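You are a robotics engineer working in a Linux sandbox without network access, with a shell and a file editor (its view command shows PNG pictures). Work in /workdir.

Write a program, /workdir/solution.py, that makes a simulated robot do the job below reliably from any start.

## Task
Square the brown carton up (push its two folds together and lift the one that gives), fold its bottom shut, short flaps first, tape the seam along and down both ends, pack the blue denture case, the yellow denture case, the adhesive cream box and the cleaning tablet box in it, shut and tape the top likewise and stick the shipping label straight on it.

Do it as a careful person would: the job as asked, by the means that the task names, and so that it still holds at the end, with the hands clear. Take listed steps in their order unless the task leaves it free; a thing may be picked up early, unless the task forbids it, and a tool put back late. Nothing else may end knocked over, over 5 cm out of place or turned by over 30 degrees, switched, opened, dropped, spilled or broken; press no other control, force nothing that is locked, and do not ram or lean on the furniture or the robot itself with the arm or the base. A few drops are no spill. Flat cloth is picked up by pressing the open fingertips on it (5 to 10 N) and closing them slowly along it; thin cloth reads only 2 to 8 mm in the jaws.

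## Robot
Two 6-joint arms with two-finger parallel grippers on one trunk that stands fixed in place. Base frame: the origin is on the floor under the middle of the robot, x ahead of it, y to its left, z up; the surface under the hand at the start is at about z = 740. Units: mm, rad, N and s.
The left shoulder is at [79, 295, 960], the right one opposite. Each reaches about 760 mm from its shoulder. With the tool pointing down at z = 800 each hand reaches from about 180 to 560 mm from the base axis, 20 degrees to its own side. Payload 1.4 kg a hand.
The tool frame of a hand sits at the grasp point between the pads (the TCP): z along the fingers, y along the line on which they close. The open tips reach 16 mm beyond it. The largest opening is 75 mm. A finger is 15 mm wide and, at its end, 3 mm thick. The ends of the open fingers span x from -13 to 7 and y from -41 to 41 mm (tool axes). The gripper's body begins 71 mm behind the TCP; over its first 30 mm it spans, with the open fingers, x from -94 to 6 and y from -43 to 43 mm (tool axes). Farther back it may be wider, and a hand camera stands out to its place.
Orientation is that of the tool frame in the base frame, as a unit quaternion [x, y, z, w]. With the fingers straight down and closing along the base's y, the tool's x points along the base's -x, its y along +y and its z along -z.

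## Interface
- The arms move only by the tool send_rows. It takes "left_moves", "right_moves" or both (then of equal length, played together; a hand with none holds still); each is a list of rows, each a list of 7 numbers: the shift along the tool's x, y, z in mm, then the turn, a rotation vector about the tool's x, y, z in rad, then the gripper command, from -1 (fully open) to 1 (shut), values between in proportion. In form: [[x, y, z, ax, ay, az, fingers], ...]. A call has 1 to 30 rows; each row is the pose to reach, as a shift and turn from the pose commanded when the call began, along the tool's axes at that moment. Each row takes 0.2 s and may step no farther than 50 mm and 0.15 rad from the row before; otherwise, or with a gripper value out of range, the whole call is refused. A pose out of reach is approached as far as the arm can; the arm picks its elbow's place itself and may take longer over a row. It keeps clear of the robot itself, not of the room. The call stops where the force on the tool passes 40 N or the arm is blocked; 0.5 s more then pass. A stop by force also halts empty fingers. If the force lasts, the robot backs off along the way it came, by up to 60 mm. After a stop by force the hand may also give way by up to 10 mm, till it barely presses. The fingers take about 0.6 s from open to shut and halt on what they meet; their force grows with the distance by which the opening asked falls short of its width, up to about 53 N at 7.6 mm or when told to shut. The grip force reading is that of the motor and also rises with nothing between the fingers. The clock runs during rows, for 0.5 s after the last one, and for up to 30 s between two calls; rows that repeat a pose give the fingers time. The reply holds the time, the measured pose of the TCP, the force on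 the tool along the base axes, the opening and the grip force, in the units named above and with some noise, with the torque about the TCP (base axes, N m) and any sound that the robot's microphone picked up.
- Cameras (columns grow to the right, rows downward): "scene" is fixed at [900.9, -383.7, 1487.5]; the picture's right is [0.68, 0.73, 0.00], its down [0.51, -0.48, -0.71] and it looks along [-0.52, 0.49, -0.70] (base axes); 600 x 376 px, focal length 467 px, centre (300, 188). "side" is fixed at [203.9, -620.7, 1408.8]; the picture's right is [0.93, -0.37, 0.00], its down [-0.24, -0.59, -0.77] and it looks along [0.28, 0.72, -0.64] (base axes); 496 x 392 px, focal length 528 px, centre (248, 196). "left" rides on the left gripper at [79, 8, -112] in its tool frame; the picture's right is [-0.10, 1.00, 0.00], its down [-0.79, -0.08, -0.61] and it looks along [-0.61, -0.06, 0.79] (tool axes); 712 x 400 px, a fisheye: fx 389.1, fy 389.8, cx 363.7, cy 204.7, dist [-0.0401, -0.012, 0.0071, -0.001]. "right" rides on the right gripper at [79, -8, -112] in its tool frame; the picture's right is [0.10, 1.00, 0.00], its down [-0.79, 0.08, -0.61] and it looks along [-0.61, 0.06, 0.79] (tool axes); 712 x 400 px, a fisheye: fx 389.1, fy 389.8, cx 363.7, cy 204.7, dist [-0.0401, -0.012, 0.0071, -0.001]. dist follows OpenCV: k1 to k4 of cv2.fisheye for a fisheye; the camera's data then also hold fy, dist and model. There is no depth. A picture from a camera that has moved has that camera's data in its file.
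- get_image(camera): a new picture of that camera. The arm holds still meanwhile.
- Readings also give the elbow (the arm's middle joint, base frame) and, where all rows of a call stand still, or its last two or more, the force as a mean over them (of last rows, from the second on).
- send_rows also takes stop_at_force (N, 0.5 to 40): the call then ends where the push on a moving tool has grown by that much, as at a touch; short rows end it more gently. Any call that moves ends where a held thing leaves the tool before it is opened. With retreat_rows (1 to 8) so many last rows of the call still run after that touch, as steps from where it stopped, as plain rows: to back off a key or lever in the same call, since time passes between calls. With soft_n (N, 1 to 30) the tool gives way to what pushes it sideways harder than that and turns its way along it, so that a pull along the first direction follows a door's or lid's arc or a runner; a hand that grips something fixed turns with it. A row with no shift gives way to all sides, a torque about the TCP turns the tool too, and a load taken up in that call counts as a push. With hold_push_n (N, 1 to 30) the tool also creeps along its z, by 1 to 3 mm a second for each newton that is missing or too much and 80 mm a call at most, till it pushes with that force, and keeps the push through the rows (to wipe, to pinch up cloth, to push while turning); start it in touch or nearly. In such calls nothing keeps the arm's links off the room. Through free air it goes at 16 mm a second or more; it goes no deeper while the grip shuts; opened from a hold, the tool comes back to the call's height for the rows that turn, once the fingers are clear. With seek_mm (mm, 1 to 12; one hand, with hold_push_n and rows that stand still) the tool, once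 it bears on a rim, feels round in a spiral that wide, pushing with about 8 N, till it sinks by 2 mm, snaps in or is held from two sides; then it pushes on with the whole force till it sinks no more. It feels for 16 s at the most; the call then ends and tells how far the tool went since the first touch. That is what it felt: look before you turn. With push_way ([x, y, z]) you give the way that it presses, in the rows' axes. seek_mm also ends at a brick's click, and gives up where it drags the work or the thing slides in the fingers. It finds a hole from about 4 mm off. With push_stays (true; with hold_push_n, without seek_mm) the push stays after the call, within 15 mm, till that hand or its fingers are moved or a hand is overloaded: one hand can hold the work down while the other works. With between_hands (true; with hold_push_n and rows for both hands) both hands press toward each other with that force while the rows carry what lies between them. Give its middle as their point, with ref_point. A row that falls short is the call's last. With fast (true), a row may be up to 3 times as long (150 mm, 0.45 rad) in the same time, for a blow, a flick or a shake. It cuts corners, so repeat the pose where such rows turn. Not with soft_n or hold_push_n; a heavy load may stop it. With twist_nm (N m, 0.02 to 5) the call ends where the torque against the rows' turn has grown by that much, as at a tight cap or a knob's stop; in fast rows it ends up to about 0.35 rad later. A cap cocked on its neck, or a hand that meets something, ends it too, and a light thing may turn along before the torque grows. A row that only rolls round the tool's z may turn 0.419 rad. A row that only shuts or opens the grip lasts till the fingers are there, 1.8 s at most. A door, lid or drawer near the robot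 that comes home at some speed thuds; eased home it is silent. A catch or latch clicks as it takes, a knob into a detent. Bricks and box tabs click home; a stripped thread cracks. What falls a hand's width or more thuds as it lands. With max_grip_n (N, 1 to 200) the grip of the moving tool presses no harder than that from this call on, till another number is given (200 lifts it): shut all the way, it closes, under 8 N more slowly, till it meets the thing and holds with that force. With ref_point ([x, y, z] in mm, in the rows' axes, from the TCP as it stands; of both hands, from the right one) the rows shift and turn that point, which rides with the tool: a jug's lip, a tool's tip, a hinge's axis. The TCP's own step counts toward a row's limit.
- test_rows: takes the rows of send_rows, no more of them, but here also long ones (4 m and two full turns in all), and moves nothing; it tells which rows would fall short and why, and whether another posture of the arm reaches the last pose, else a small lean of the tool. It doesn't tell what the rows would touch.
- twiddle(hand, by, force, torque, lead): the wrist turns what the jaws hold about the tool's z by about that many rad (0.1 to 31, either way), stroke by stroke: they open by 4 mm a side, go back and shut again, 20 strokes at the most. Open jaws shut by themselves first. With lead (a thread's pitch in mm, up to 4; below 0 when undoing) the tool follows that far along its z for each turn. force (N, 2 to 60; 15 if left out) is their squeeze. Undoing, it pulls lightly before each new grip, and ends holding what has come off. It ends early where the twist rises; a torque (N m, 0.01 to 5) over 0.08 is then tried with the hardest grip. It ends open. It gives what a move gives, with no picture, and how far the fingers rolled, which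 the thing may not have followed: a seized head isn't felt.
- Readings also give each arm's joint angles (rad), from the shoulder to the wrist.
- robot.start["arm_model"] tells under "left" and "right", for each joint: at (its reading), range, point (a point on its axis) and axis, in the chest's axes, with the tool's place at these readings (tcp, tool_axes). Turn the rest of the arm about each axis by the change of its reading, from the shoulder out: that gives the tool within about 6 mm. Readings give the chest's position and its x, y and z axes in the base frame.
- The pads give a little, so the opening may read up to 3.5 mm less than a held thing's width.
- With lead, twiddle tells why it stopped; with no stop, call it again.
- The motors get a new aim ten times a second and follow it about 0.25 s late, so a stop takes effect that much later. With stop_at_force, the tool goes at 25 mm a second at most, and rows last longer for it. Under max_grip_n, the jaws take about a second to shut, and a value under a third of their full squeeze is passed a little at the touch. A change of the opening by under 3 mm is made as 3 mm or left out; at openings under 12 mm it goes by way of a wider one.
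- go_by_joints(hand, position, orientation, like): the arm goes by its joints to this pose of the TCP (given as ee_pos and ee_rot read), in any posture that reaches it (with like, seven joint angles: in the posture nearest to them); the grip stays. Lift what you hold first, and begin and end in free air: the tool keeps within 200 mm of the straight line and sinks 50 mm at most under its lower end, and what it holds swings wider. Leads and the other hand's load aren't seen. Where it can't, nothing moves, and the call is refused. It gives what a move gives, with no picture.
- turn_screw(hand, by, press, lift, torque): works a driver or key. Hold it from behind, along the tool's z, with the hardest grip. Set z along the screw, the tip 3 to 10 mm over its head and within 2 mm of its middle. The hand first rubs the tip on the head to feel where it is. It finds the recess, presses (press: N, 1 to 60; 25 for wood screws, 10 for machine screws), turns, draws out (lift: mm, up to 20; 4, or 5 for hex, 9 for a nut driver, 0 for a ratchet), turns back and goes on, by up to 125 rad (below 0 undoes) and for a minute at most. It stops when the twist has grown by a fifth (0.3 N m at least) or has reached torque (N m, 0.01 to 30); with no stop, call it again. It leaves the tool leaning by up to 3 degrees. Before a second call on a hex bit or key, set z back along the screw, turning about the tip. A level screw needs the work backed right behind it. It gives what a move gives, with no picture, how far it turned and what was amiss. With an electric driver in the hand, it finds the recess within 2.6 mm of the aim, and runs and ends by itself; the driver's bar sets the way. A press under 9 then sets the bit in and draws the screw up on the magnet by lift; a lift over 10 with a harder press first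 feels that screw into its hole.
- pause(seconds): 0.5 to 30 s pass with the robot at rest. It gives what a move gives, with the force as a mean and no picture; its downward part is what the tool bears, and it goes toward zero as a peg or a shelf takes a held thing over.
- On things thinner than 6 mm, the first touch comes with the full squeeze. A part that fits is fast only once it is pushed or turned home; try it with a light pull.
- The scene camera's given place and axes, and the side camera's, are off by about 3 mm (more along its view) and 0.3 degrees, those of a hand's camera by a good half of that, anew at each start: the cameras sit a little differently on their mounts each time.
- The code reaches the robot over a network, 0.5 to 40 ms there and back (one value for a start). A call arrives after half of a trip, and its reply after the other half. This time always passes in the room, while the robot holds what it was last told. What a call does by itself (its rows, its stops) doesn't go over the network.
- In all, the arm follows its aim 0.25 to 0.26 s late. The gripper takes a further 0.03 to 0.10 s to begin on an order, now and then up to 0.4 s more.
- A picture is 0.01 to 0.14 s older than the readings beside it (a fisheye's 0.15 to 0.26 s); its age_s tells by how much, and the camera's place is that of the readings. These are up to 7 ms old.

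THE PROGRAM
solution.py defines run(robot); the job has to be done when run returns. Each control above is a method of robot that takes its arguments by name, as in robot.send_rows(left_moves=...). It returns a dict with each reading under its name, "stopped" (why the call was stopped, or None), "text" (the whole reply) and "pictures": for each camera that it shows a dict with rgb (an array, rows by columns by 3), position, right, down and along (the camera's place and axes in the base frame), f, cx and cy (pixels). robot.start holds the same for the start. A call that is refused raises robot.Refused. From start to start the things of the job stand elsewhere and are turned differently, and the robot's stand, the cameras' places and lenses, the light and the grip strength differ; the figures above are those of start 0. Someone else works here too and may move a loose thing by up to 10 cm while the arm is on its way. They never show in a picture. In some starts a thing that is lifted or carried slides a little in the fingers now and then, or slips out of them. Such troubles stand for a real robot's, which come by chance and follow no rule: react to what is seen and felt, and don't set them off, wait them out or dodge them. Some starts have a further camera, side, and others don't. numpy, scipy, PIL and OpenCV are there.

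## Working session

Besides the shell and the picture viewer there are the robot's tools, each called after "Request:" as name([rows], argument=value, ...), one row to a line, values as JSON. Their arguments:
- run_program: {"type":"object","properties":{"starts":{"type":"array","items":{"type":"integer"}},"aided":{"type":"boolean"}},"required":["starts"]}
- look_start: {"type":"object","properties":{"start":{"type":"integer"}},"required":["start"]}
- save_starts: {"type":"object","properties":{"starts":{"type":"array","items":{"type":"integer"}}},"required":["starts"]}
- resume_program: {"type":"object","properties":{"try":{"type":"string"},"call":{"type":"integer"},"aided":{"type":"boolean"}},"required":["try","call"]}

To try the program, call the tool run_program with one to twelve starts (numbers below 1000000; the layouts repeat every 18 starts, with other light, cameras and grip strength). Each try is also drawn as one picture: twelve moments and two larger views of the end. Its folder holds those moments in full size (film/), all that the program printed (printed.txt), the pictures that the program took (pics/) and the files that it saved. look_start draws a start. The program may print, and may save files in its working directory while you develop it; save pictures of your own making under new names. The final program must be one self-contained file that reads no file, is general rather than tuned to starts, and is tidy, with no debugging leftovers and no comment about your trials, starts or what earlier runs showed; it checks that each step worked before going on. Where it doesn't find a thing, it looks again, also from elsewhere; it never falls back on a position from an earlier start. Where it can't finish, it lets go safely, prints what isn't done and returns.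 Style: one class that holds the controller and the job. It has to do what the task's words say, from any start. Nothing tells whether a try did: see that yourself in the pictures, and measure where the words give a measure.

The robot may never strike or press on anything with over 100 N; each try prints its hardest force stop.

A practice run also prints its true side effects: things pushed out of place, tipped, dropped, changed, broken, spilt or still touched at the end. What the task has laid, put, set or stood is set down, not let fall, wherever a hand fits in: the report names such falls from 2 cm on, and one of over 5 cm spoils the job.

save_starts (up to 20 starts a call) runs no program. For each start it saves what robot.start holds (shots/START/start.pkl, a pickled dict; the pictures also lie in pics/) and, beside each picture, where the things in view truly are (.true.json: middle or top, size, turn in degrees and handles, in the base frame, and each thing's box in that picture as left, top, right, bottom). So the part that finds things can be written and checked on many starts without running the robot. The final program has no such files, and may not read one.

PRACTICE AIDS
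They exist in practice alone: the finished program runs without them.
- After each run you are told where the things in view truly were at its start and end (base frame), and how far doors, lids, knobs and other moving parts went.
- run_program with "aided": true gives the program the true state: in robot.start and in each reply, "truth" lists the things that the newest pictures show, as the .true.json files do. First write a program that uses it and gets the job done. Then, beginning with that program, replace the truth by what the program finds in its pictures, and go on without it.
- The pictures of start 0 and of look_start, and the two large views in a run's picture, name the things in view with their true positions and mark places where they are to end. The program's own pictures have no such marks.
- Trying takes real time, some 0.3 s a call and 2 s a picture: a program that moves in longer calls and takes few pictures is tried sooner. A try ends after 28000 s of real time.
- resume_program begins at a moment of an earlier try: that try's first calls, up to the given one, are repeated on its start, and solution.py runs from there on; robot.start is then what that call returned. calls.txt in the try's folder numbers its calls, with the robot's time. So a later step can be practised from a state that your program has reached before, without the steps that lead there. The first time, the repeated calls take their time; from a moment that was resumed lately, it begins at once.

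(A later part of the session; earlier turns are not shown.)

View /workdir/v/a.png

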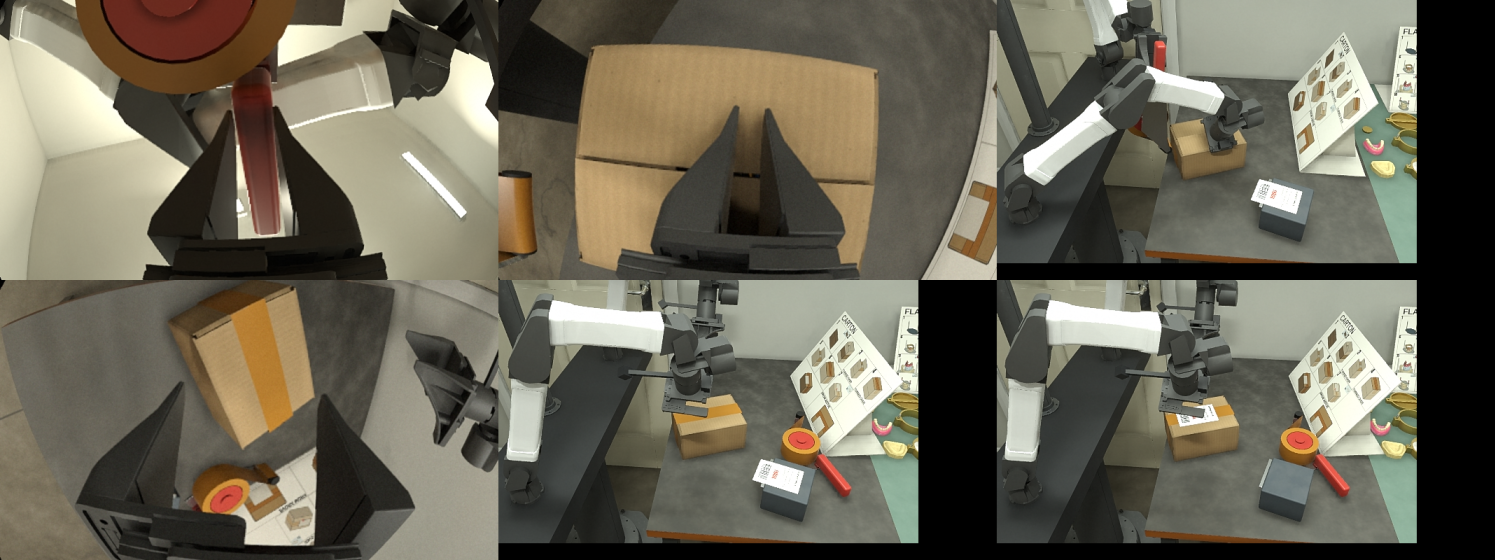

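```bash
cd /workdir; wc -l f/*; cat f/00_head* f/20_arm*
```

```text
   264 f/00_head.py
   190 f/05_things.py
   122 f/10_see.py
   293 f/20_arm.py
   163 f/30_look.py
   119 f/35_find.py
   159 f/40_square.py
   223 f/50_close.py
    59 f/55_turn.py
   162 f/60_gun.py
   152 f/70_pack.py
    96 f/80_label.py
    47 f/85_job.py
    31 f/dev0.py
    82 f/dev1.py
  2162 total
"""Builds a flat carton, packs it, tapes it shut and labels it, with two soft arms.

Lengths are in mm, angles in degrees, forces in N. A pose is a pair of a place and axes, a box is a pose with half sizes.
The geometry takes any leading dimensions, so that whole paths, and many candidates for them, are worked out at once.
"""
import contextlib
import itertools

import cv2
import numpy as np
from scipy import ndimage
from scipy.spatial.transform import Rotation

rad, deg = np.radians, np.degrees
EX, EY, EZ = EYE = np.eye(3)
HANDS = ("left", "right")
SIDE = {"left": 1.0, "right": -1.0}
OTHER = {"left": "right", "right": "left"}
TABLE = 740.0

JOINT_LOW = np.array([-148, -88, 2, -88, 2, -118.0])
JOINT_HIGH = np.array([173, 118, 175, 88, 178, 118.0])
STIFFNESS = rad([80, 80, 80, 10, 10, 10])  # N m for each degree
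MOST_TORQUE = np.array([5, 6, 5, 2.5, 2.5, 1.2])

# An arm's error: six joint offsets, its shift, its pitch, the wrist's softness, and its camera's shift and turn.
USUAL_ERROR = np.array([0, 0.6, 0, 1.0, 0, 0, 1, 0, 2, -0.8, 0.9, 0, 0, 0, 0, 0, 0])
ERROR_SPREAD = np.array([0.4, 0.4, 0.4, 2.5, 2, 2.5, 2, 4, 1.5, 0.3, 0.2, 1.7, 1.7, 1.7, 0.17, 0.17, 0.17])

# Spheres (x, y, z, radius) in the tool's axes; a finger's y counts from its pad.
FINGER = np.array([(-3, 1.5, 14, 2), (5, 1.5, 14, 2), (-10, 3, 4, 3), (4, 3, 4, 3), (-19, 4, -6, 4), (3, 4, -6, 4), (-27, 6, -18, 6),
                   (1, 6, -18, 6), (-35, 8, -30, 8), (-1, 8, -30, 8), (-43, 14, -50, 14), (-7, 14, -50, 14), (-84, 14, -63, 12)])
PALM = np.array([(x, y, -77, 12) for x in (-83, -44, -5) for y in (-32, 0, 32)] + [(-44, 0, z, 31) for z in (-108, -132, -156, -180)]
                + [(x, 0, x / 7 - 134, 9) for x in range(-12, 70, 11)] + [(86, 0, -126, 21)])
TIP_SPHERES = 8
TIP, HEEL = np.array([0, 0, 16.0]), np.array([-5, 0, 16.0])
TRUNK = [(np.array(box[:3]), EYE, np.array(box[3:])) for box in (
    (0, 0, 825, 190, 440, 37), (0, 0, 1200, 40, 40, 400), (60, 300, 940, 52, 52, 85), (60, -300, 940, 52, 52, 85))]


def vec(*parts):
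    return np.stack(np.broadcast_arrays(*parts), -1).astype(float)


def size(v):
    return np.linalg.norm(v, axis=-1)


def unit(v):
    return v / size(v)[..., None]


def times(amount, v):
    return np.asarray(amount)[..., None] * v


def sin(angle):
    return np.sin(rad(angle))


def cos(angle):
    return np.cos(rad(angle))


def heading(v):
    return deg(np.arctan2(v[..., 1], v[..., 0]))


def wrap(angle, period=360):
    return (angle + period / 2) % period - period / 2


def turn(axis, angle):
    skew, angle = np.cross(EYE, np.asarray(axis)[..., None, :]), np.asarray(angle)[..., None, None]
    return EYE + sin(angle) * skew + (1 - cos(angle)) * (skew @ skew)


def spin(v):
    """The turn about v by its length."""
    return turn(v / (size(v)[..., None] + 1e-12), size(v))


def spun(axes):
    return deg(Rotation.from_matrix(axes.reshape(-1, 3, 3)).as_rotvec()).reshape(axes.shape[:-1])


def back(axes):
    return np.swapaxes(axes, -1, -2)


def apply(axes, v):
    return (axes @ np.asarray(v, float)[..., None])[..., 0]


def frame(z, y):
    z, y = np.broadcast_arrays(unit(z), y)
    y = unit(y - times((y * z).sum(-1), z))
    return np.stack([np.cross(y, z), y, z], -1)


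def leaning(x, y, roll):
    """The tool pointing down, rolled about the vertical and then leant toward x and y."""
    return spin(vec(y, np.negative(x), 0)) @ turn(EZ, roll) @ frame(-EZ, EY)


def within(outer, inner):
    """A pose or box given in the axes of another pose."""
    return (outer[0] + apply(outer[1], inner[0]), outer[1] @ inner[1], *inner[2:])


def inverse(pose):
    return -apply(back(pose[1]), pose[0]), back(pose[1])


def shifted(pose, by):
    return (pose[0] + by, *pose[1:])


def grown(box, by):
    return box[0], box[1], box[2] + by


def withdrawn(pose, by):
    """The tool drawn back along its fingers."""
    return pose[0] - times(by, pose[1][..., 2]), pose[1]


def tool_at(point, axes, spot=TIP):
    """The pose at which that spot of the tool lies on the point."""
    return point - apply(axes, spot), axes


def rows(path):
    """The path with as many places as axes, and at least one row."""
    shape = np.broadcast_shapes(path[0].shape[:-1], path[1].shape[:-2], (1,))
    return np.broadcast_to(path[0], shape + (3,)), np.broadcast_to(path[1], shape + (3, 3))


def row(path, index):
    places, axes = rows(path)
    return places[..., index, :], axes[..., index, :, :]


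def joined(*paths):
    paths = [rows(path) for path in paths]
    lead = np.broadcast_shapes(*(path[0].shape[:-2] for path in paths))
    return tuple(np.concatenate([np.broadcast_to(path[k], lead + path[k].shape[-2 - k:]) for path in paths], -2 - k) for k in (0, 1))


def least(*values):
    return np.min(np.broadcast_arrays(*values), 0)


def chain(hand, q):
    """The tool's pose, the axes behind joint 4, and the places of shoulder, elbow, joint 4 and wrist."""
    side = SIDE[hand]
    base = turn(EZ, -side * q[..., 0])
    points = [vec(60, 300 * side, 960) + 20 * base[..., 0]]
    for k, link in enumerate(((0, 0, 264), (-60, 0, 245), (0, 0, 74))):
        axes = base @ turn(EY, q[..., 1:k + 2].sum(-1))
        points.append(points[-1] + apply(axes, link))
    tool = axes @ turn(EX, side * (90 - q[..., 4])) @ turn(EZ, -side * q[..., 5])
    return (points[-1] + apply(tool, (44, 0, 166.3)), tool), axes, points


def solve(hand, pose):
    """The joint angles for a pose, and how much farther the arm could stretch."""
    side, forearm, crook = SIDE[hand], np.hypot(245, 60), deg(np.arctan2(60, 245))
    wrist = pose[0] - apply(pose[1], (44, 0, 166.3)) - vec(60, 300 * side, 960)
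    axes = turn(EZ, -heading(wrist)) @ pose[1]
    lean, swing = (heading(axes[..., ::-2, 2]) + 30) % 360 - 30, deg(np.arcsin(np.clip(-axes[..., 1, 2], -1, 1)))
    roll = heading((turn(EX, -swing) @ turn(EY, -lean) @ axes)[..., 0])
    reach = vec(wrist[..., 2] - 74 * cos(lean), size(wrist[..., :2]) - 20 - 74 * sin(lean))
    bend = deg(np.arccos(np.clip((size(reach) ** 2 - 264 ** 2 - forearm ** 2) / (2 * 264 * forearm), -1, 1)))
    upper = heading(reach) - heading(vec(264 + forearm * cos(bend), forearm * sin(bend)))
    q = vec(-side * heading(wrist), upper, bend + crook, lean - upper - bend - crook, 90 - side * swing, -side * roll)
    return q, 264 + forearm - size(reach)


def jacobian(hand, q, spot):
    """For each joint, how a spot of the tool shifts (m) and turns for each rad."""
    tool, axes, (shoulder, elbow, fourth, wrist) = chain(hand, q)
    side, point = SIDE[hand], tool[0] + apply(tool[1], spot)
    joints = [(-side * EZ, vec(60, 300 * side, 0)), (axes[..., 1], shoulder), (axes[..., 1], elbow), (axes[..., 1], fourth),
              (-side * axes[..., 0], wrist), (-side * tool[1][..., 2], wrist)]
    return np.stack([np.concatenate(np.broadcast_arrays(np.cross(axis, point - at) / 1000, axis), -1) for axis, at in joints], -2)


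def burden(q):
    """The torques of the arm's own weight."""
    lean, swing = q[..., 1:4].sum(-1), q[..., 4] - 90
    wrist = sin(lean) * (0.69 + 0.62 * cos(swing))
    elbow = wrist + 4.5 * sin(q[..., 1] + q[..., 2] - 14)
    return vec(0, elbow + 7.2 * sin(q[..., 1]), elbow, wrist, 0.62 * sin(swing) * cos(lean), 0)


def friction(q, torque):
    """The joints' friction while they exert that torque besides bearing the arm."""
    return (0.38, 0.35, 0.3, 0.06, 0.06, 0.07) + abs(burden(q) - torque) * (0, 0.1, 0.1, 0.04, 0.12, 0)


def sag(q, error):
    """How far the links stand from where the motors read, by their offsets and their weight."""
    torque = burden(q)
    return error[:6] + np.where(np.arange(6) < 3, 0.03 * torque, error[10] * (0.37 * torque + 0.12 * np.tanh(torque / 0.05)))


def mounting(error):
    pivot, axes = vec(60, 0, 960), turn(EY, error[9])
    return pivot + error[6:9] - axes @ pivot, axes


def true_pose(hand, q, error):
    return within(mounting(error), chain(hand, q + sag(q, error))[0])


def arm_error(hand, home, shares=0):
    """The error that is off the usual one by those shares of its spread. Its shift counts at the tool, in the home posture."""
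    error = USUAL_ERROR + ERROR_SPREAD * shares
    error[6:9] += error[6:9] + chain(hand, home)[0][0] - true_pose(hand, home, error)[0]
    return error


def motor_angles(hand, pose, error):
    """What the motors read at a true pose, and the margin to the nearest limit."""
    q, spare = solve(hand, within(inverse(mounting(error)), pose))
    q = q - sag(q - error[:6], error)
    return q, np.minimum(np.minimum(q - JOINT_LOW, JOINT_HIGH - q).min(-1), spare / 2)


def box_gap(spheres, box):
    """For each pose and sphere, its distance from the box."""
    local = np.abs((spheres[0] - np.asarray(box[0])[..., None, :]) @ box[1]) - box[2]
    return size(np.maximum(local, 0)) + np.minimum(local.max(-1), 0) - spheres[1]


def sphere_gap(one, other):
    square = (one[0] ** 2).sum(-1)[..., None] + (other[0] ** 2).sum(-1)[..., None, :] - 2 * one[0] @ back(other[0])
    return (np.sqrt(np.maximum(square, 0)) - one[1][:, None] - other[1]).min((-1, -2))


def all_of(spheres):
    """The spheres of a whole path as one set."""
    return spheres[0].reshape(1, -1, 3), np.resize(spheres[1], spheres[0].size // 3)


def search(score, *bounds, rounds=8, crowd=96, rival=-np.inf):
    """The parameters within the bounds that score highest, and that score; it gives up when far behind a rival score.
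    score gets a column of values for each parameter."""
    low, high = np.array(bounds, float).T
    chance = np.random.default_rng(0)
    tried = chance.uniform(low, high, (4 * crowd, len(low)))
    scores, bests = score(*tried.T[..., None]), []
    for done in range(3 * rounds):
        bests.append(scores.max())
        if bests[-1] < rival - 110 / (done + 1) or done >= rounds and bests[-1] < bests[-4:][0] + 0.4:
            break
        top = np.argsort(-scores)[:crowd // 6]
        tried, scores = tried[top], scores[top]
        parents = tried[chance.integers(len(top), size=crowd) ** 2 // len(top)]
        spread = (0.7 * tried.std(0) + 0.02 * (high - low)) * chance.uniform(0.1, 1, (crowd, 1))
        new = np.clip(parents + spread * chance.normal(size=parents.shape), low, high)
        tried, scores = np.vstack([tried, new]), np.r_[scores, score(*new.T[..., None])]
    return tried[scores.argmax()], scores.max()


class Packer:
    """The controller of both arms, and the job."""

    def __init__(self, robot):
        self.robot, self.now = robot, robot.start
        self.home = {hand: self.angles(hand) for hand in HANDS}
        self.error = {hand: arm_error(hand, self.home[hand]) for hand in HANDS}
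        self.sent = {hand: self.reading(hand) for hand in HANDS}
        self.goal = {hand: self.pose(hand) for hand in HANDS}
        self.opening = {hand: min(self.now[hand + "_opening"], 75) for hand in HANDS}
        self.bias = {hand: np.zeros(6) for hand in HANDS}
        self.drag = {hand: np.zeros(6) for hand in HANDS}
        self.push = {hand: (np.zeros(3), TIP) for hand in HANDS}
        self.rub = {hand: np.zeros(3) for hand in HANDS}
        self.held, self.seat, self.carried, self.weight = {}, {}, {}, {}
        self.mount = {hand: within(inverse(chain(hand, self.home[hand])[0]), camera_pose(self.now["pictures"][hand])) for hand in HANDS}
        self.offset = {camera: np.zeros(3) for camera in self.now["pictures"] if camera not in HANDS}
        self.grey, self.at, self.things, self.load, self.heard = {}, {}, {}, {}, ""
        self.upper, self.lower, self.shear, self.maybe = np.zeros(4), np.zeros(4), -88, []
        self.bench = self.station = level(420, 110, 0)
        self.gun_home = None
        for hand in HANDS:
            self.hold(hand, None)

    # The arms

    def call(self, name, **arguments):
        self.now = {**self.now, **getattr(self.robot, name)(**arguments)}
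        self.heard += "".join(line for line in self.now["text"].splitlines() if line.startswith("heard"))
        self.noted(name, arguments)  #DEV

    def reading(self, hand):
        return vec(*self.now[hand + "_ee_pos"]), Rotation.from_quat(self.now[hand + "_ee_rot"]).as_matrix()

    def angles(self, hand):
        return deg(np.delete(self.now[hand + "_joint angles"], 2))

    def lag(self, hand):
        return solve(hand, self.sent[hand])[0] - self.angles(hand)

    def link_angles(self, hand):
        """The motors' angles, less what the gears give under the load."""
        lag = self.lag(hand)
        return self.angles(hand) - 0.04 * lag - vec(0.12, 0, 0, 0, 0, 0) * np.tanh(10 * lag)

    def pose(self, hand):
        return true_pose(hand, self.link_angles(hand), self.error[hand])

    def point(self, hand, spot=TIP):
        return within(self.pose(hand), (spot, EYE))[0]

    def behind(self, hand):
        return size(self.pose(hand)[0] - self.goal[hand][0])

    def torque(self, hand, q, load):
        return apply(jacobian(hand, q, load[1])[..., :3], load[0])

    def resume(self, hand):
        """Makes the pose where the hand stands its command again."""
        place, axes = self.sent[hand] = self.reading(hand)
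        try:
            self.call("go_by_joints", hand=hand, position=place.tolist(), orientation=Rotation.from_matrix(axes).as_quat().tolist())
        except self.robot.Refused:
            pass
        self.goal[hand], self.bias[hand] = self.pose(hand), np.zeros(6)

    def send(self, paths, **options):
        """Plays the paths' rows, each led by as much as friction and loads hold the arm back."""
        commands = {}
        for hand, path in paths.items():
            q = motor_angles(hand, joined(self.goal[hand], path), self.error[hand])[0]
            drags = []
            for change in np.diff(q, axis=0):
                self.drag[hand] = np.clip(self.drag[hand] + change / 0.2, -1, 1)
                drags.append(self.drag[hand])
            before = solve(hand, self.sent[hand])[0]
            loads = self.weight[hand], (self.push[hand][0] + self.rub[hand], self.push[hand][1])
            torque = sum(self.torque(hand, q, load) for load in loads)
            lead = self.bias[hand] + (torque + 0.75 * friction(q, torque) * (drags[:1] + drags)) / STIFFNESS
            lead += times(np.linspace(1, 0, len(q)) ** 2, before - q[0] - lead[0])
            commands[hand], self.goal[hand] = np.clip(q + lead, JOINT_LOW + 0.3, JOINT_HIGH - 0.3), row(path, -1)
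        poses = [chain(hand, q)[0] for hand, q in commands.items()]
        strides = np.max([np.maximum(size(np.diff(p, axis=0)) / 45, size(spun(back(R[:-1]) @ R[1:])) / 8) for p, R in poses], 0)
        marks = np.concatenate([k + np.arange(1, n + 1) / n for k, n in enumerate(strides.astype(int) + 1)])
        for part in np.array_split(marks, -(-len(marks) // 30)):
            moves = {}
            for hand, q in commands.items():
                path = chain(hand, vec(*(np.interp(part, np.arange(len(q)), joint) for joint in q.T)))[0]
                place, axes = within(inverse(self.sent[hand]), path)
                moves[hand + "_moves"] = np.c_[place, rad(spun(axes)), np.full(len(part), 1 - self.opening[hand] / 37.5)].tolist()
                self.sent[hand] = row(path, -1)
            self.call("send_rows", **moves, **options)
            if self.now["stopped"] or "out of reach" in self.now["text"]:
                let_go = "left the tool" in self.now["text"]
                for hand in HANDS if self.now["stopped"] else paths:
                    self.resume(hand)
                reached = sum(size(rows(path)[0] - self.goal[hand][0]) for hand, path in paths.items()).argmin()
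                return let_go and self.send({hand: row(path, slice(reached, None)) for hand, path in paths.items()}, **options)
        return True

    def spaced(self, paths, step):
        """The paths from the hands' goals on, with equal numbers of rows at most one step apart."""
        count = max(len(rows(path)[0]) for path in paths.values())
        ways = {hand: joined(self.goal[hand], row(path, np.minimum(np.arange(count), len(rows(path)[0]) - 1))) for hand, path in paths.items()}
        legs = {hand: (np.diff(p, axis=0), spun(R[1:] @ back(R[:-1]))) for hand, (p, R) in ways.items()}
        steps = np.max([np.maximum(size(shift) / step, size(swing) / min(step / 2.5, 7)) for shift, swing in legs.values()], 0).astype(int) + 1
        leg, share = np.repeat(np.arange(count), steps), np.concatenate([np.arange(1, n + 1) / n for n in steps])
        return {hand: (p[leg] + times(share, legs[hand][0][leg]), spin(times(share, legs[hand][1][leg])) @ R[leg]) for hand, (p, R) in ways.items()}

    def move(self, step=15, **paths):
        return self.send(self.spaced(paths, step))

    def correct(self, hand):
        """Leads the arm on by what it still lacks of its goal; while it pushes, only by a force across the push."""
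        q, (force, spot) = self.link_angles(hand), self.push[hand]
        lack = motor_angles(hand, self.goal[hand], self.error[hand])[0] - q
        if force.any():
            motion, plane = jacobian(hand, q, spot)[:, :3], np.linalg.svd(force[None])[2][1:]
            motion = motion @ plane.T
            rub = plane @ self.rub[hand] + 0.7 * np.linalg.solve(motion.T @ (motion / STIFFNESS[:, None]), lack @ motion)
            self.rub[hand] = rub @ plane / max(1, size(rub) / 12)
        else:
            torque = STIFFNESS * (self.bias[hand] + 0.8 * lack)
            self.bias[hand] = torque / max(1, *np.abs(torque / MOST_TORQUE)) / STIFFNESS

    def settle(self, *hands, rounds=2):
        for _ in range(rounds):
            for hand in hands:
                self.correct(hand)
            self.send({hand: self.goal[hand] for hand in hands})

    def follow(self, step=8, **paths):
        """Goes along the paths row by row, and corrects the arms after each. It ends where one is held back."""
        paths = self.spaced(paths, step)
        for k in range(len(next(iter(paths.values()))[0])):
            if not self.send({hand: row(path, k) for hand, path in paths.items()}) or max(map(self.behind, paths)) > 25:
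                say("BLOCKED", self.calls, *map(self.behind, paths))  #DEV
                if getattr(self, "strict", 0) and "truth" in self.now and type(self.robot).__name__ != "Fake": self.show("", "lr"); self.peek(); raise SystemError("blocked")  #DEV
                return False
            for hand in paths:
                self.correct(hand)
        return True

    def press(self, hand, force, spot=TIP):
        self.push[hand], self.rub[hand] = (np.array(force, float), spot), self.rub[hand] * np.any(force)

    def relax(self, *hands):
        for hand in hands:
            self.push[hand], self.rub[hand], self.bias[hand] = (np.zeros(3), TIP), np.zeros(3), np.zeros(6)

    def give_way(self, hand, most):
        """Takes the command back to the hand, if something holds that back by more than the most."""
        if self.behind(hand) > most:
            say("GIVEWAY", self.calls, self.behind(hand))  #DEV
            self.move(**{hand: self.pose(hand)})

    def jaws(self, hand, opening, **options):
        self.opening[hand] = opening
        self.send({hand: row(self.goal[hand], [0] * 5)}, **options)
        return self.now[hand + "_opening"]

    def hold(self, hand, name, seat=(np.zeros(3), EYE)):
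        """Notes what the hand carries, and how that sits in it."""
        self.held[hand], self.seat[hand], self.things[name] = name, seat, []
        self.carried[hand] = np.c_[spheres_at(seat, BULKS[name])]
        self.weight[hand] = GUN_WEIGHT * (name == "gun") * EZ, within(seat, (18 * EX, EYE))[0]

    def grips(self, hand):
        return self.now[hand + "_opening"] > 12

    def holding(self, hand, path):
        """The tool's path that takes what it carries along that path."""
        return within(path, inverse(self.seat[hand]))

    def lay(self, hand, pose):
        """Sets what the hand carries down on the table."""
        name, grip = self.held[hand], self.holding(hand, pose)
        self.travel(hand, shifted(grip, 70 * EZ))
        self.follow(15, **{hand: shifted(grip, times(vec(62, 4), EZ))})
        self.hold(hand, None)
        self.relax(hand)
        self.move(5, **{hand: grip})
        self.jaws(hand, min(self.now[hand + "_opening"] + 34, 75), max_grip_n=200)
        self.move(**{hand: withdrawn(grip, 70)})
        self.put(name, pose)

    # Keeping clear

    def spheres(self, hand, path, opening=0, laden=True):
        """Spheres that cover the arm and its load along a path, the fingertips first, and its margin to the limits."""
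        path = rows(path)
        q, margin = motor_angles(hand, path, self.error[hand])
        finger = FINGER + (0, opening / 2, 0, 0)
        tool = np.vstack([np.stack([finger, finger * (1, -1, 1, 1)], 1).reshape(-1, 4), PALM] + [self.carried[hand]] * laden)
        _, axes, (shoulder, elbow, fourth, wrist) = chain(hand, q + self.error[hand][:6])
        forearm = -230 * (axes @ turn(EY, -q[..., 3]))[..., 2]
        arm = [(wrist - 62 * axes[..., 0], 42), ((wrist + fourth) / 2 - 45 * axes[..., 0], 30), (elbow, 56), (0.4 * shoulder + 0.6 * elbow, 38)]
        arm += [(fourth + share * forearm, 43) for share in np.linspace(0, 1, 5)]
        links = np.stack([centre for centre, _ in arm], -2) + self.error[hand][6:9]
        centres = np.concatenate([path[0][..., None, :] + tool[:, :3] @ back(path[1]), links], -2)
        return centres, np.r_[tool[:, 3], [radius for _, radius in arm]], margin

    def standing(self, hand):
        return self.spheres(hand, self.goal[hand], self.opening[hand])

    def room(self, *without):
        return TRUNK + [box for name, boxes in self.things.items() if name not in without for box in boxes]

    def put(self, name, pose):
        self.at[name], self.things[name] = pose, [within(pose, box) for box in HULLS[name]]

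    def put_carton(self, pose, upper=None):
        """Notes where the carton is, and how the flaps at the end that its z points to stand."""
        self.upper = self.upper if upper is None else vec(*upper)
        below = 48 + 70 * cos(self.lower.min())
        bulk = vec(0, 0, 24 - below / 2), EYE, vec(97 + 70 * abs(sin(self.shear)), 3 + 70 * cos(self.shear), 24 + below / 2)
        self.at["carton"], self.things["carton"] = pose, [within(pose, bulk), *panels(pose, self.shear, self.upper)[1::3]]

    def gaps(self, spheres, boxes, arms=(), table=TABLE):
        """For each pose, the least distance from the limits, the table, the boxes and other arms."""
        return least(2.5 * spheres[2] - 5, (spheres[0][..., 2] - spheres[1]).min(-1) - table,
                     *(box_gap(spheres, box).min(-1) for box in boxes), *(sphere_gap(spheres, arm) - 6 for arm in arms))

    def slant_gaps(self, spheres, *boxes):
        """The same for boxes that the fingertips touch: near the tips, a small distance counts for more."""
        share = np.clip(size(spheres[0] - spheres[0][..., :4, :].mean(-2, keepdims=True)) / 150, 0.05, 1)
        return least(*((box_gap(spheres, box) / share)[..., TIP_SPHERES:].min(-1) for box in boxes))

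    def plan_pair(self, arm, *bounds):
        """For each hand, the parameters at which arm gives it the best score, with its spheres clear of the other's."""
        ways, others = {}, []
        for hand in HANDS * 2:
            def score(*way):
                spheres, own = arm(hand, *way)
                return own + least(30, *(sphere_gap(spheres, other).min(-1) for other in others)) - 30

            ways[hand], best = search(score, *bounds, crowd=64)
            others = [arm(hand, *ways[hand][:, None, None])[0]]
            say("pair", hand, ways[hand], best)  #DEV
        return ways

    def travel(self, hand, pose, opening=None, tries=2):
        """Goes through free air, along a curve of the joints that keeps clear of everything."""
        opening = self.opening[hand] if opening is None else opening
        boxes, other = self.room(), [self.standing(OTHER[hand])]
        first, last = motor_angles(hand, joined(self.goal[hand], pose), self.error[hand])[0]

        def curve(bulge, count=int(15 + abs(last - first).max() / (6 if self.held[hand] == "gun" else 15))):
            t, bulge = np.linspace(0, 1, count)[:, None], vec(*bulge)
            q = first + (last - first) * t + 3 * t * (1 - t) * ((1 - t) * bulge[..., :6] + t * bulge[..., 6:])
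            return true_pose(hand, np.clip(q, JOINT_LOW, JOINT_HIGH), self.error[hand])

        def score(*bulge):
            path = curve(bulge)
            gaps = self.gaps(self.spheres(hand, path, max(opening, self.opening[hand])), boxes, other)
            run = np.cumsum(size(np.diff(path[0], axis=-2, prepend=path[0][..., :1, :])), -1)
            wanted = least(35, gaps[..., :1] + run / 4, gaps[..., -1:] + (run[..., -1:] - run) / 4)
            return ((gaps - wanted) * 50 / (wanted.clip(5) + 15)).min(-1) - np.abs(vec(*bulge)).sum((-1, -2)) / 25 - run[..., -1] / 100

        bulge, best = np.zeros(12), score(*np.zeros((12, 1, 1)))[0]
        for reach in (20, 45, 80):
            if best < -9 - reach / 10:
                bulge, best = max((bulge, best), search(score, *[(-reach, reach)] * 12, crowd=48, rounds=10), key=lambda found: found[1])
        G = self.gaps(self.spheres(hand, curve(bulge, 61), opening), boxes, other); say("travel", hand, round(best), vec(G[0], G.min(), G[-1]).round()) if best < -30 or G[-1] < -3 or G.min() < min(G[0], G[-1], 15) - 3 else 0  #DEV
        if best < -100 or self.gaps(self.spheres(hand, pose, opening), boxes, other) < -25:
            raise RuntimeError(f"the {hand} arm finds no way")
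        self.relax(hand)
        self.opening[hand] = opening
        path = curve(bulge, 201)
        pace = (self.gaps(self.spheres(hand, path, opening), boxes, other)[1:] / 35).clip(0.35, 1)
        spent = np.cumsum(np.maximum(size(np.diff(path[0], axis=0)) / 28, size(spun(path[1][1:] @ back(path[1][:-1]))) / 6) / pace + 0.015)
        marks = np.searchsorted(spent, np.linspace(0, spent[-1], int(spent[-1]) + 1)[1:]) + 1
        self.send({hand: row(path, marks)})
        self.give_way(hand, 45)
        if apart(self.goal[hand], pose) > 30:
            if tries == 1:
                raise RuntimeError(f"the {hand} arm is stopped on its way")
            self.travel(hand, pose, tries=tries - 1)

    def travel_both(self, poses, opening):
        first = max(HANDS, key=lambda hand: sphere_gap(self.spheres(hand, poses[hand], opening), self.standing(OTHER[hand])).min())
        self.make_way(first, poses[first])
        for hand in first, OTHER[first]:
            self.travel(hand, poses[hand], opening)

    def make_way(self, hand, path, *avoid):
        """Takes the other hand aside if it is near this one's path, the way there, or those spheres."""
        ends = motor_angles(hand, joined(self.goal[hand], row(path, 0)), self.error[hand])[0]
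        avoid = *avoid, self.spheres(hand, joined(true_pose(hand, np.linspace(*ends, 5)[2:4], self.error[hand]), path), 45)
        if min(sphere_gap(all_of(spheres), self.standing(OTHER[hand])).min() for spheres in avoid) < 45:
            self.watch(OTHER[hand], self.at["carton"][0], *avoid, far=450)
```

```bash
cd /workdir; cat f/60_gun* f/85_job*
```

```text
    # The tape gun

    def gun_reach(self, gun, *facings):
        """How much room the left hand has to take the gun those ways round."""
        grips = joined(*(withdrawn(within(gun, gun_grip(facing)), vec(0, 70)) for facing in facings))
        return self.gaps(self.spheres("left", grips, 55), self.room("gun"), table=TABLE - 20).min(-1)

    def take_gun(self, facing):
        def plan():
            if self.gun_reach(self.at["gun"], facing) < -8:
                raise RuntimeError("the tape gun is out of reach")
            return "left", 55, withdrawn(within(self.at["gun"], gun_grip(facing)), vec(70, 30, 0))

        for _ in range(4):
            _, path = self.approach("gun", plan)
            self.follow(15, left=row(path, [0, 1]))
            self.move(5, left=row(path, 2))
            self.show("at gun", "l", self.at["gun"])  #DEV
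            self.jaws("left", 0)
            self.hold("left", "gun", shifted(inverse(gun_grip(facing)), (self.pose("left")[0] - self.goal["left"][0]) * EZ))
            self.follow(18, left=shifted(row(path, 2), 70 * EZ))
            if self.grips("left"):
                return
            self.hold("left", None)
            self.move(left=row(path, 0))
            self.seek("gun")
        raise RuntimeError("the tape gun can't be taken")

    def check_gun(self, views):
        """Sees with the hand's own camera how far the gun has slid in the jaws, and with the other's how its roller has swung."""
        def seat(slid, sunk, swung):
            return within((vec(slid, 0, sunk), turn(EY, swung)), self.seat["left"])

        def seen(name, *off):
            return shape(name, within(self.pose("left"), seat(*off)))

        if not self.grips("left"):
            raise RuntimeError("the tape gun has left the jaws")
        own, other = ([{**view, "clear": view["clear nearby"]}] for view in views[:2])
        (slid, *_), quality = self.fit("gun", lambda *off: seen("gun", *off), (0, 0, 0), (12, 6, 12), own, [])
        slid *= quality > FAINT
        first = quality  #DEV
        (swung,), quality = self.fit("tape", lambda swung: seen("tape", slid, 0, swung), [0], [7], other, [])
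        say("  drooped", self.fit("tape", lambda swung: seen("tape", slid, 0, swung), [-19], [12], other, [])) if quality < GLIMPSED else 0  #DEV
        if quality < GLIMPSED < self.fit("tape", lambda swung: seen("tape", slid, 0, swung), [-19], [12], other, [])[1]:
            raise RuntimeError("the tape gun has drooped in the jaws")
        self.hold("left", "gun", seat(slid, 0, swung * (quality > FAINT)))
        g, t = within(self.pose("left"), self.seat["left"]), TRUTH.get("red tape gun")  #DEV
        e0, e1 = ((vec(*t["centre"]) - g[0]) @ g[1], (vec(*t["handles"][0]) - g[0]) @ g[1]) if t else (EX, -EX)  #DEV
        say("  held", self.calls, slid, "q%d" % (100 * first), swung, "q%d" % (100 * quality), "true x", e0[0] - 2.4, "roller", e0[2] + (e0[2] - e1[2]) * 142 / (e0[0] - e1[0]))  #DEV

    def ready_gun(self):
        """Lays the gun where the left hand can take it the other way round, as it must for taping."""
        def score(*where):
            gun = within(self.bench, level(*where, SHAPES["gun"][1]))
            laid = spheres_at(gun, GUN_SPHERES)
            return least(self.gun_reach(gun, 1, -1), clearance(laid, self.room("gun")), self.on_bench(spheres_at(gun, GUN_SPHERES[3:])), 15) \
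                + ((laid[0] - self.bench[0]) @ self.bench[1][:, 1]).min((-1, -2)) / 10

        if self.gun_home is None or self.gun_reach(self.at["gun"], 1) < -4:
            where, best = search(score, (-110, 80), (150, 340), (-90, -10))
            self.stage("gun rest %s %d" % (where, best))  #DEV
            self.take_gun(-1)
            self.gun_home = self.gun_home or self.at["gun"]
            self.lay("left", within(self.bench, level(*where, SHAPES["gun"][1])))

    def return_gun(self):
        self.stage("return gun")  #DEV
        self.take_gun(-1)
        self.lay("left", self.gun_home)
        self.seek("gun")
        if apart(self.at["gun"], self.gun_home) > 25:
            raise RuntimeError("the tape gun isn't back in its place")

    def taping_room(self, carton, swing):
        """How much room the gun and the left arm have along the seam."""
        gun, room = gun_on(carton, *np.vstack(list(SEAM.values())).T[:3], swing), self.room("carton")
        return least(self.gaps(self.spheres("left", within(gun, gun_grip(1)), laden=False), room).min(-1), clearance(spheres_at(gun, GUN_SPHERES), room))

    def taping_place(self):
        """A place for the carton, at which the left hand can draw the gun over it and the right hand can hold it."""
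        room, high = self.room("carton"), self.at["carton"][0][2]
        taking = all_of(self.spheres("left", joined(*(within(self.at["gun"], gun_grip(facing)) for facing in (1, -1))), 55, False))

        def score(x, y, yaw, swing):
            place = level(x, y, yaw, high)
            holder = self.spheres("right", across_seam(place, vec(15, 15, -15), vec(-30, 92, 14), vec(60, 50, 0), vec(58, 38, 38)), 14)
            gaps = vec(self.taping_room(place, swing) + 5, self.gaps(holder, room).min(-1) + 12, self.carton_room(x, y, yaw),
                       clearance(taking, [body(place, 100)])).clip(max=35)
            if len(x) == 1: say("   ", gaps[0])  #DEV
            return gaps.min(-1) + gaps.mean(-1) - (np.hypot(x - 390, y - 40) / 20 + abs(yaw - 28) / 5 + abs(holder_skew(place)) / 1.5 + swing)[:, 0]

        where, best = search(score, (300, 500), (-120, 260), (0, 45), (0, 12), crowd=48, rounds=12)
        say("station", where, best); score(*where[:, None, None])  #DEV
        return level(*where[:3], high)

    def tape(self):
        """Draws the gun up the near end, along the seam and down the far end, and tips it there to cut.
        Tells how often the tape was heard to run on each of the three."""
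        def gun(*where):
            swings = np.arange(13)
            swing = np.argmax(least(self.taping_room(self.at["carton"], swings[:, None]), 10) - swings / 2)
            self.swing = swing  #DEV
            return self.holding("left", gun_on(self.at["carton"], *where, swing))

        def roll(part):
            self.heard = ""
            for *where, along, up in SEAM[part]:
                self.press("left", self.at["carton"][1] @ vec(along, 0, up), within(self.seat["left"], (ROLLER, EYE))[0])
                self.follow(12 if along or up else 25, left=gun(*where))
                self.show("tape", "l", self.at["carton"])  #DEV
                if self.behind("left") > 40:
                    raise RuntimeError("the tape gun is held back")
            sounds.append(self.heard.replace("heard: ", "").replace("rip", "r").replace("snap", "S")); say("swing", self.swing) if self.swing and "end" in part else 0  #DEV
            return self.heard.count("rip")

        sounds = []  #DEV
        near = top = 0
        for spare in 2, 1, 0:
            self.travel("left", gun(*SEAM["near end"][0][:3]))
            self.settle(*HANDS, rounds=1)
            views = self.look()
            self.check_gun(views)
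            self.spot_carton(views[1:])
            near, top = near + roll("near end"), top + roll("near top")
            if top > 1 and near >= spare:
                break
            self.relax("left")
            self.move(left=gun(vec(-40, -40, -135), vec(64, 85, 85), 85))
        else:
            raise RuntimeError("the tape doesn't stick")
        self.lift_off()
        top += roll("top")
        self.move(right=across_seam(self.at["carton"], -15, vec(100, 14), vec(50, 25)))
        self.follow(12, right=across_seam(self.at["carton"], -15, 14, 3))
        self.press("right", -11 * EZ, HEEL)
        self.settle("right", rounds=1)
        self.spot_carton(self.look("right", *self.offset))
        far = roll("far end") + roll("cut")
        self.relax("left")
        self.move(left=gun(vec(114, 150, 150), vec(12, 12, 90), 58))
        self.lift_off()
        say("TAPED", " / ".join(sounds))  #DEV
        return vec(near, top, far)

    def close_end(self):
        """Shuts and tapes the upper end; goes over it again while tape is missing and more still sticks."""
        laid = 0
        for _ in range(3):
            self.ready_gun()
            self.shut_end()
            self.stage("take gun")  #DEV
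            self.take_gun(1)
            self.stage("tape")  #DEV
            more = self.tape()
            laid += more
            self.lay("left", self.at["gun"])
            self.seek("carton")
            if self.upper.min() > 70 and all(laid >= ((2, 10, 2) if more.any() else (1, 7, 1))):
                return self.put_carton(self.at["carton"], np.full(4, 90))
        raise RuntimeError("the tape doesn't hold")

    # The job

    def let_go(self):
        """Puts back what the hands carry, and draws them off what they touch."""
        self.relax(*HANDS)
        for hand in sorted(HANDS, key=lambda hand: not self.held[hand]):
            with contextlib.suppress(RuntimeError, self.robot.Refused):
                self.give_way(hand, 25)
                if self.held[hand] and self.grips(hand):
                    self.lay(hand, self.at[self.held[hand]])
                self.hold(hand, None)
                self.jaws(hand, max(self.opening[hand], 25), max_grip_n=200)
                if clearance(self.standing(hand), self.room()) < 20:
                    self.move(**{hand: shifted(withdrawn(self.goal[hand], vec(30, 70)), times(vec(4, 25), EZ))})

    def achieve(self, step):
        """Does a step of the job, after a trouble anew from what is seen; gives the first trouble if it can't be done."""
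        troubles = []
        while len(troubles) < 4:
            try:
                if troubles and "carton" in self.at:
                    self.spot("gun", self.seek("carton"))
                return step()
            except Exception as trouble:
                if type(trouble) is not RuntimeError: import traceback; say("CRASH", traceback.format_exc())  #DEV
                self.stage("TROUBLE " + str(trouble)); self.peek()  #DEV
                troubles.append(trouble)
                self.let_go()
        return troubles[0]

    def work(self):
        steps = {"finding the things": self.get_bearings, "squaring the carton": self.square_up, "laying the tape gun ready": self.ready_gun,
                 "standing the carton on end": self.stand_up,
                 "nothing": lambda: None,  #DEV
                 "shutting and taping its bottom": self.close_end, "turning it over": self.turn_over, "packing it": self.pack,
                 "shutting and taping its top": self.close_end, "sticking the label on": self.stick_label}
        steps = dict(list(steps.items())[FIRST:LAST])  #DEV
        for k, step in enumerate(steps.values()):
            if trouble := self.achieve(step):
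                print(f"Not done, as {trouble}:", ", ".join(list(steps)[k:]))
                self.stage("FAILED " + str(trouble))  #DEV
                break
        if LAST < 11: return self.stage("END")  #DEV
        if self.gun_home and (trouble := self.achieve(self.return_gun)):
            print(f"Not done, as {trouble}: putting the tape gun back")
        self.stage("END")  #DEV
```

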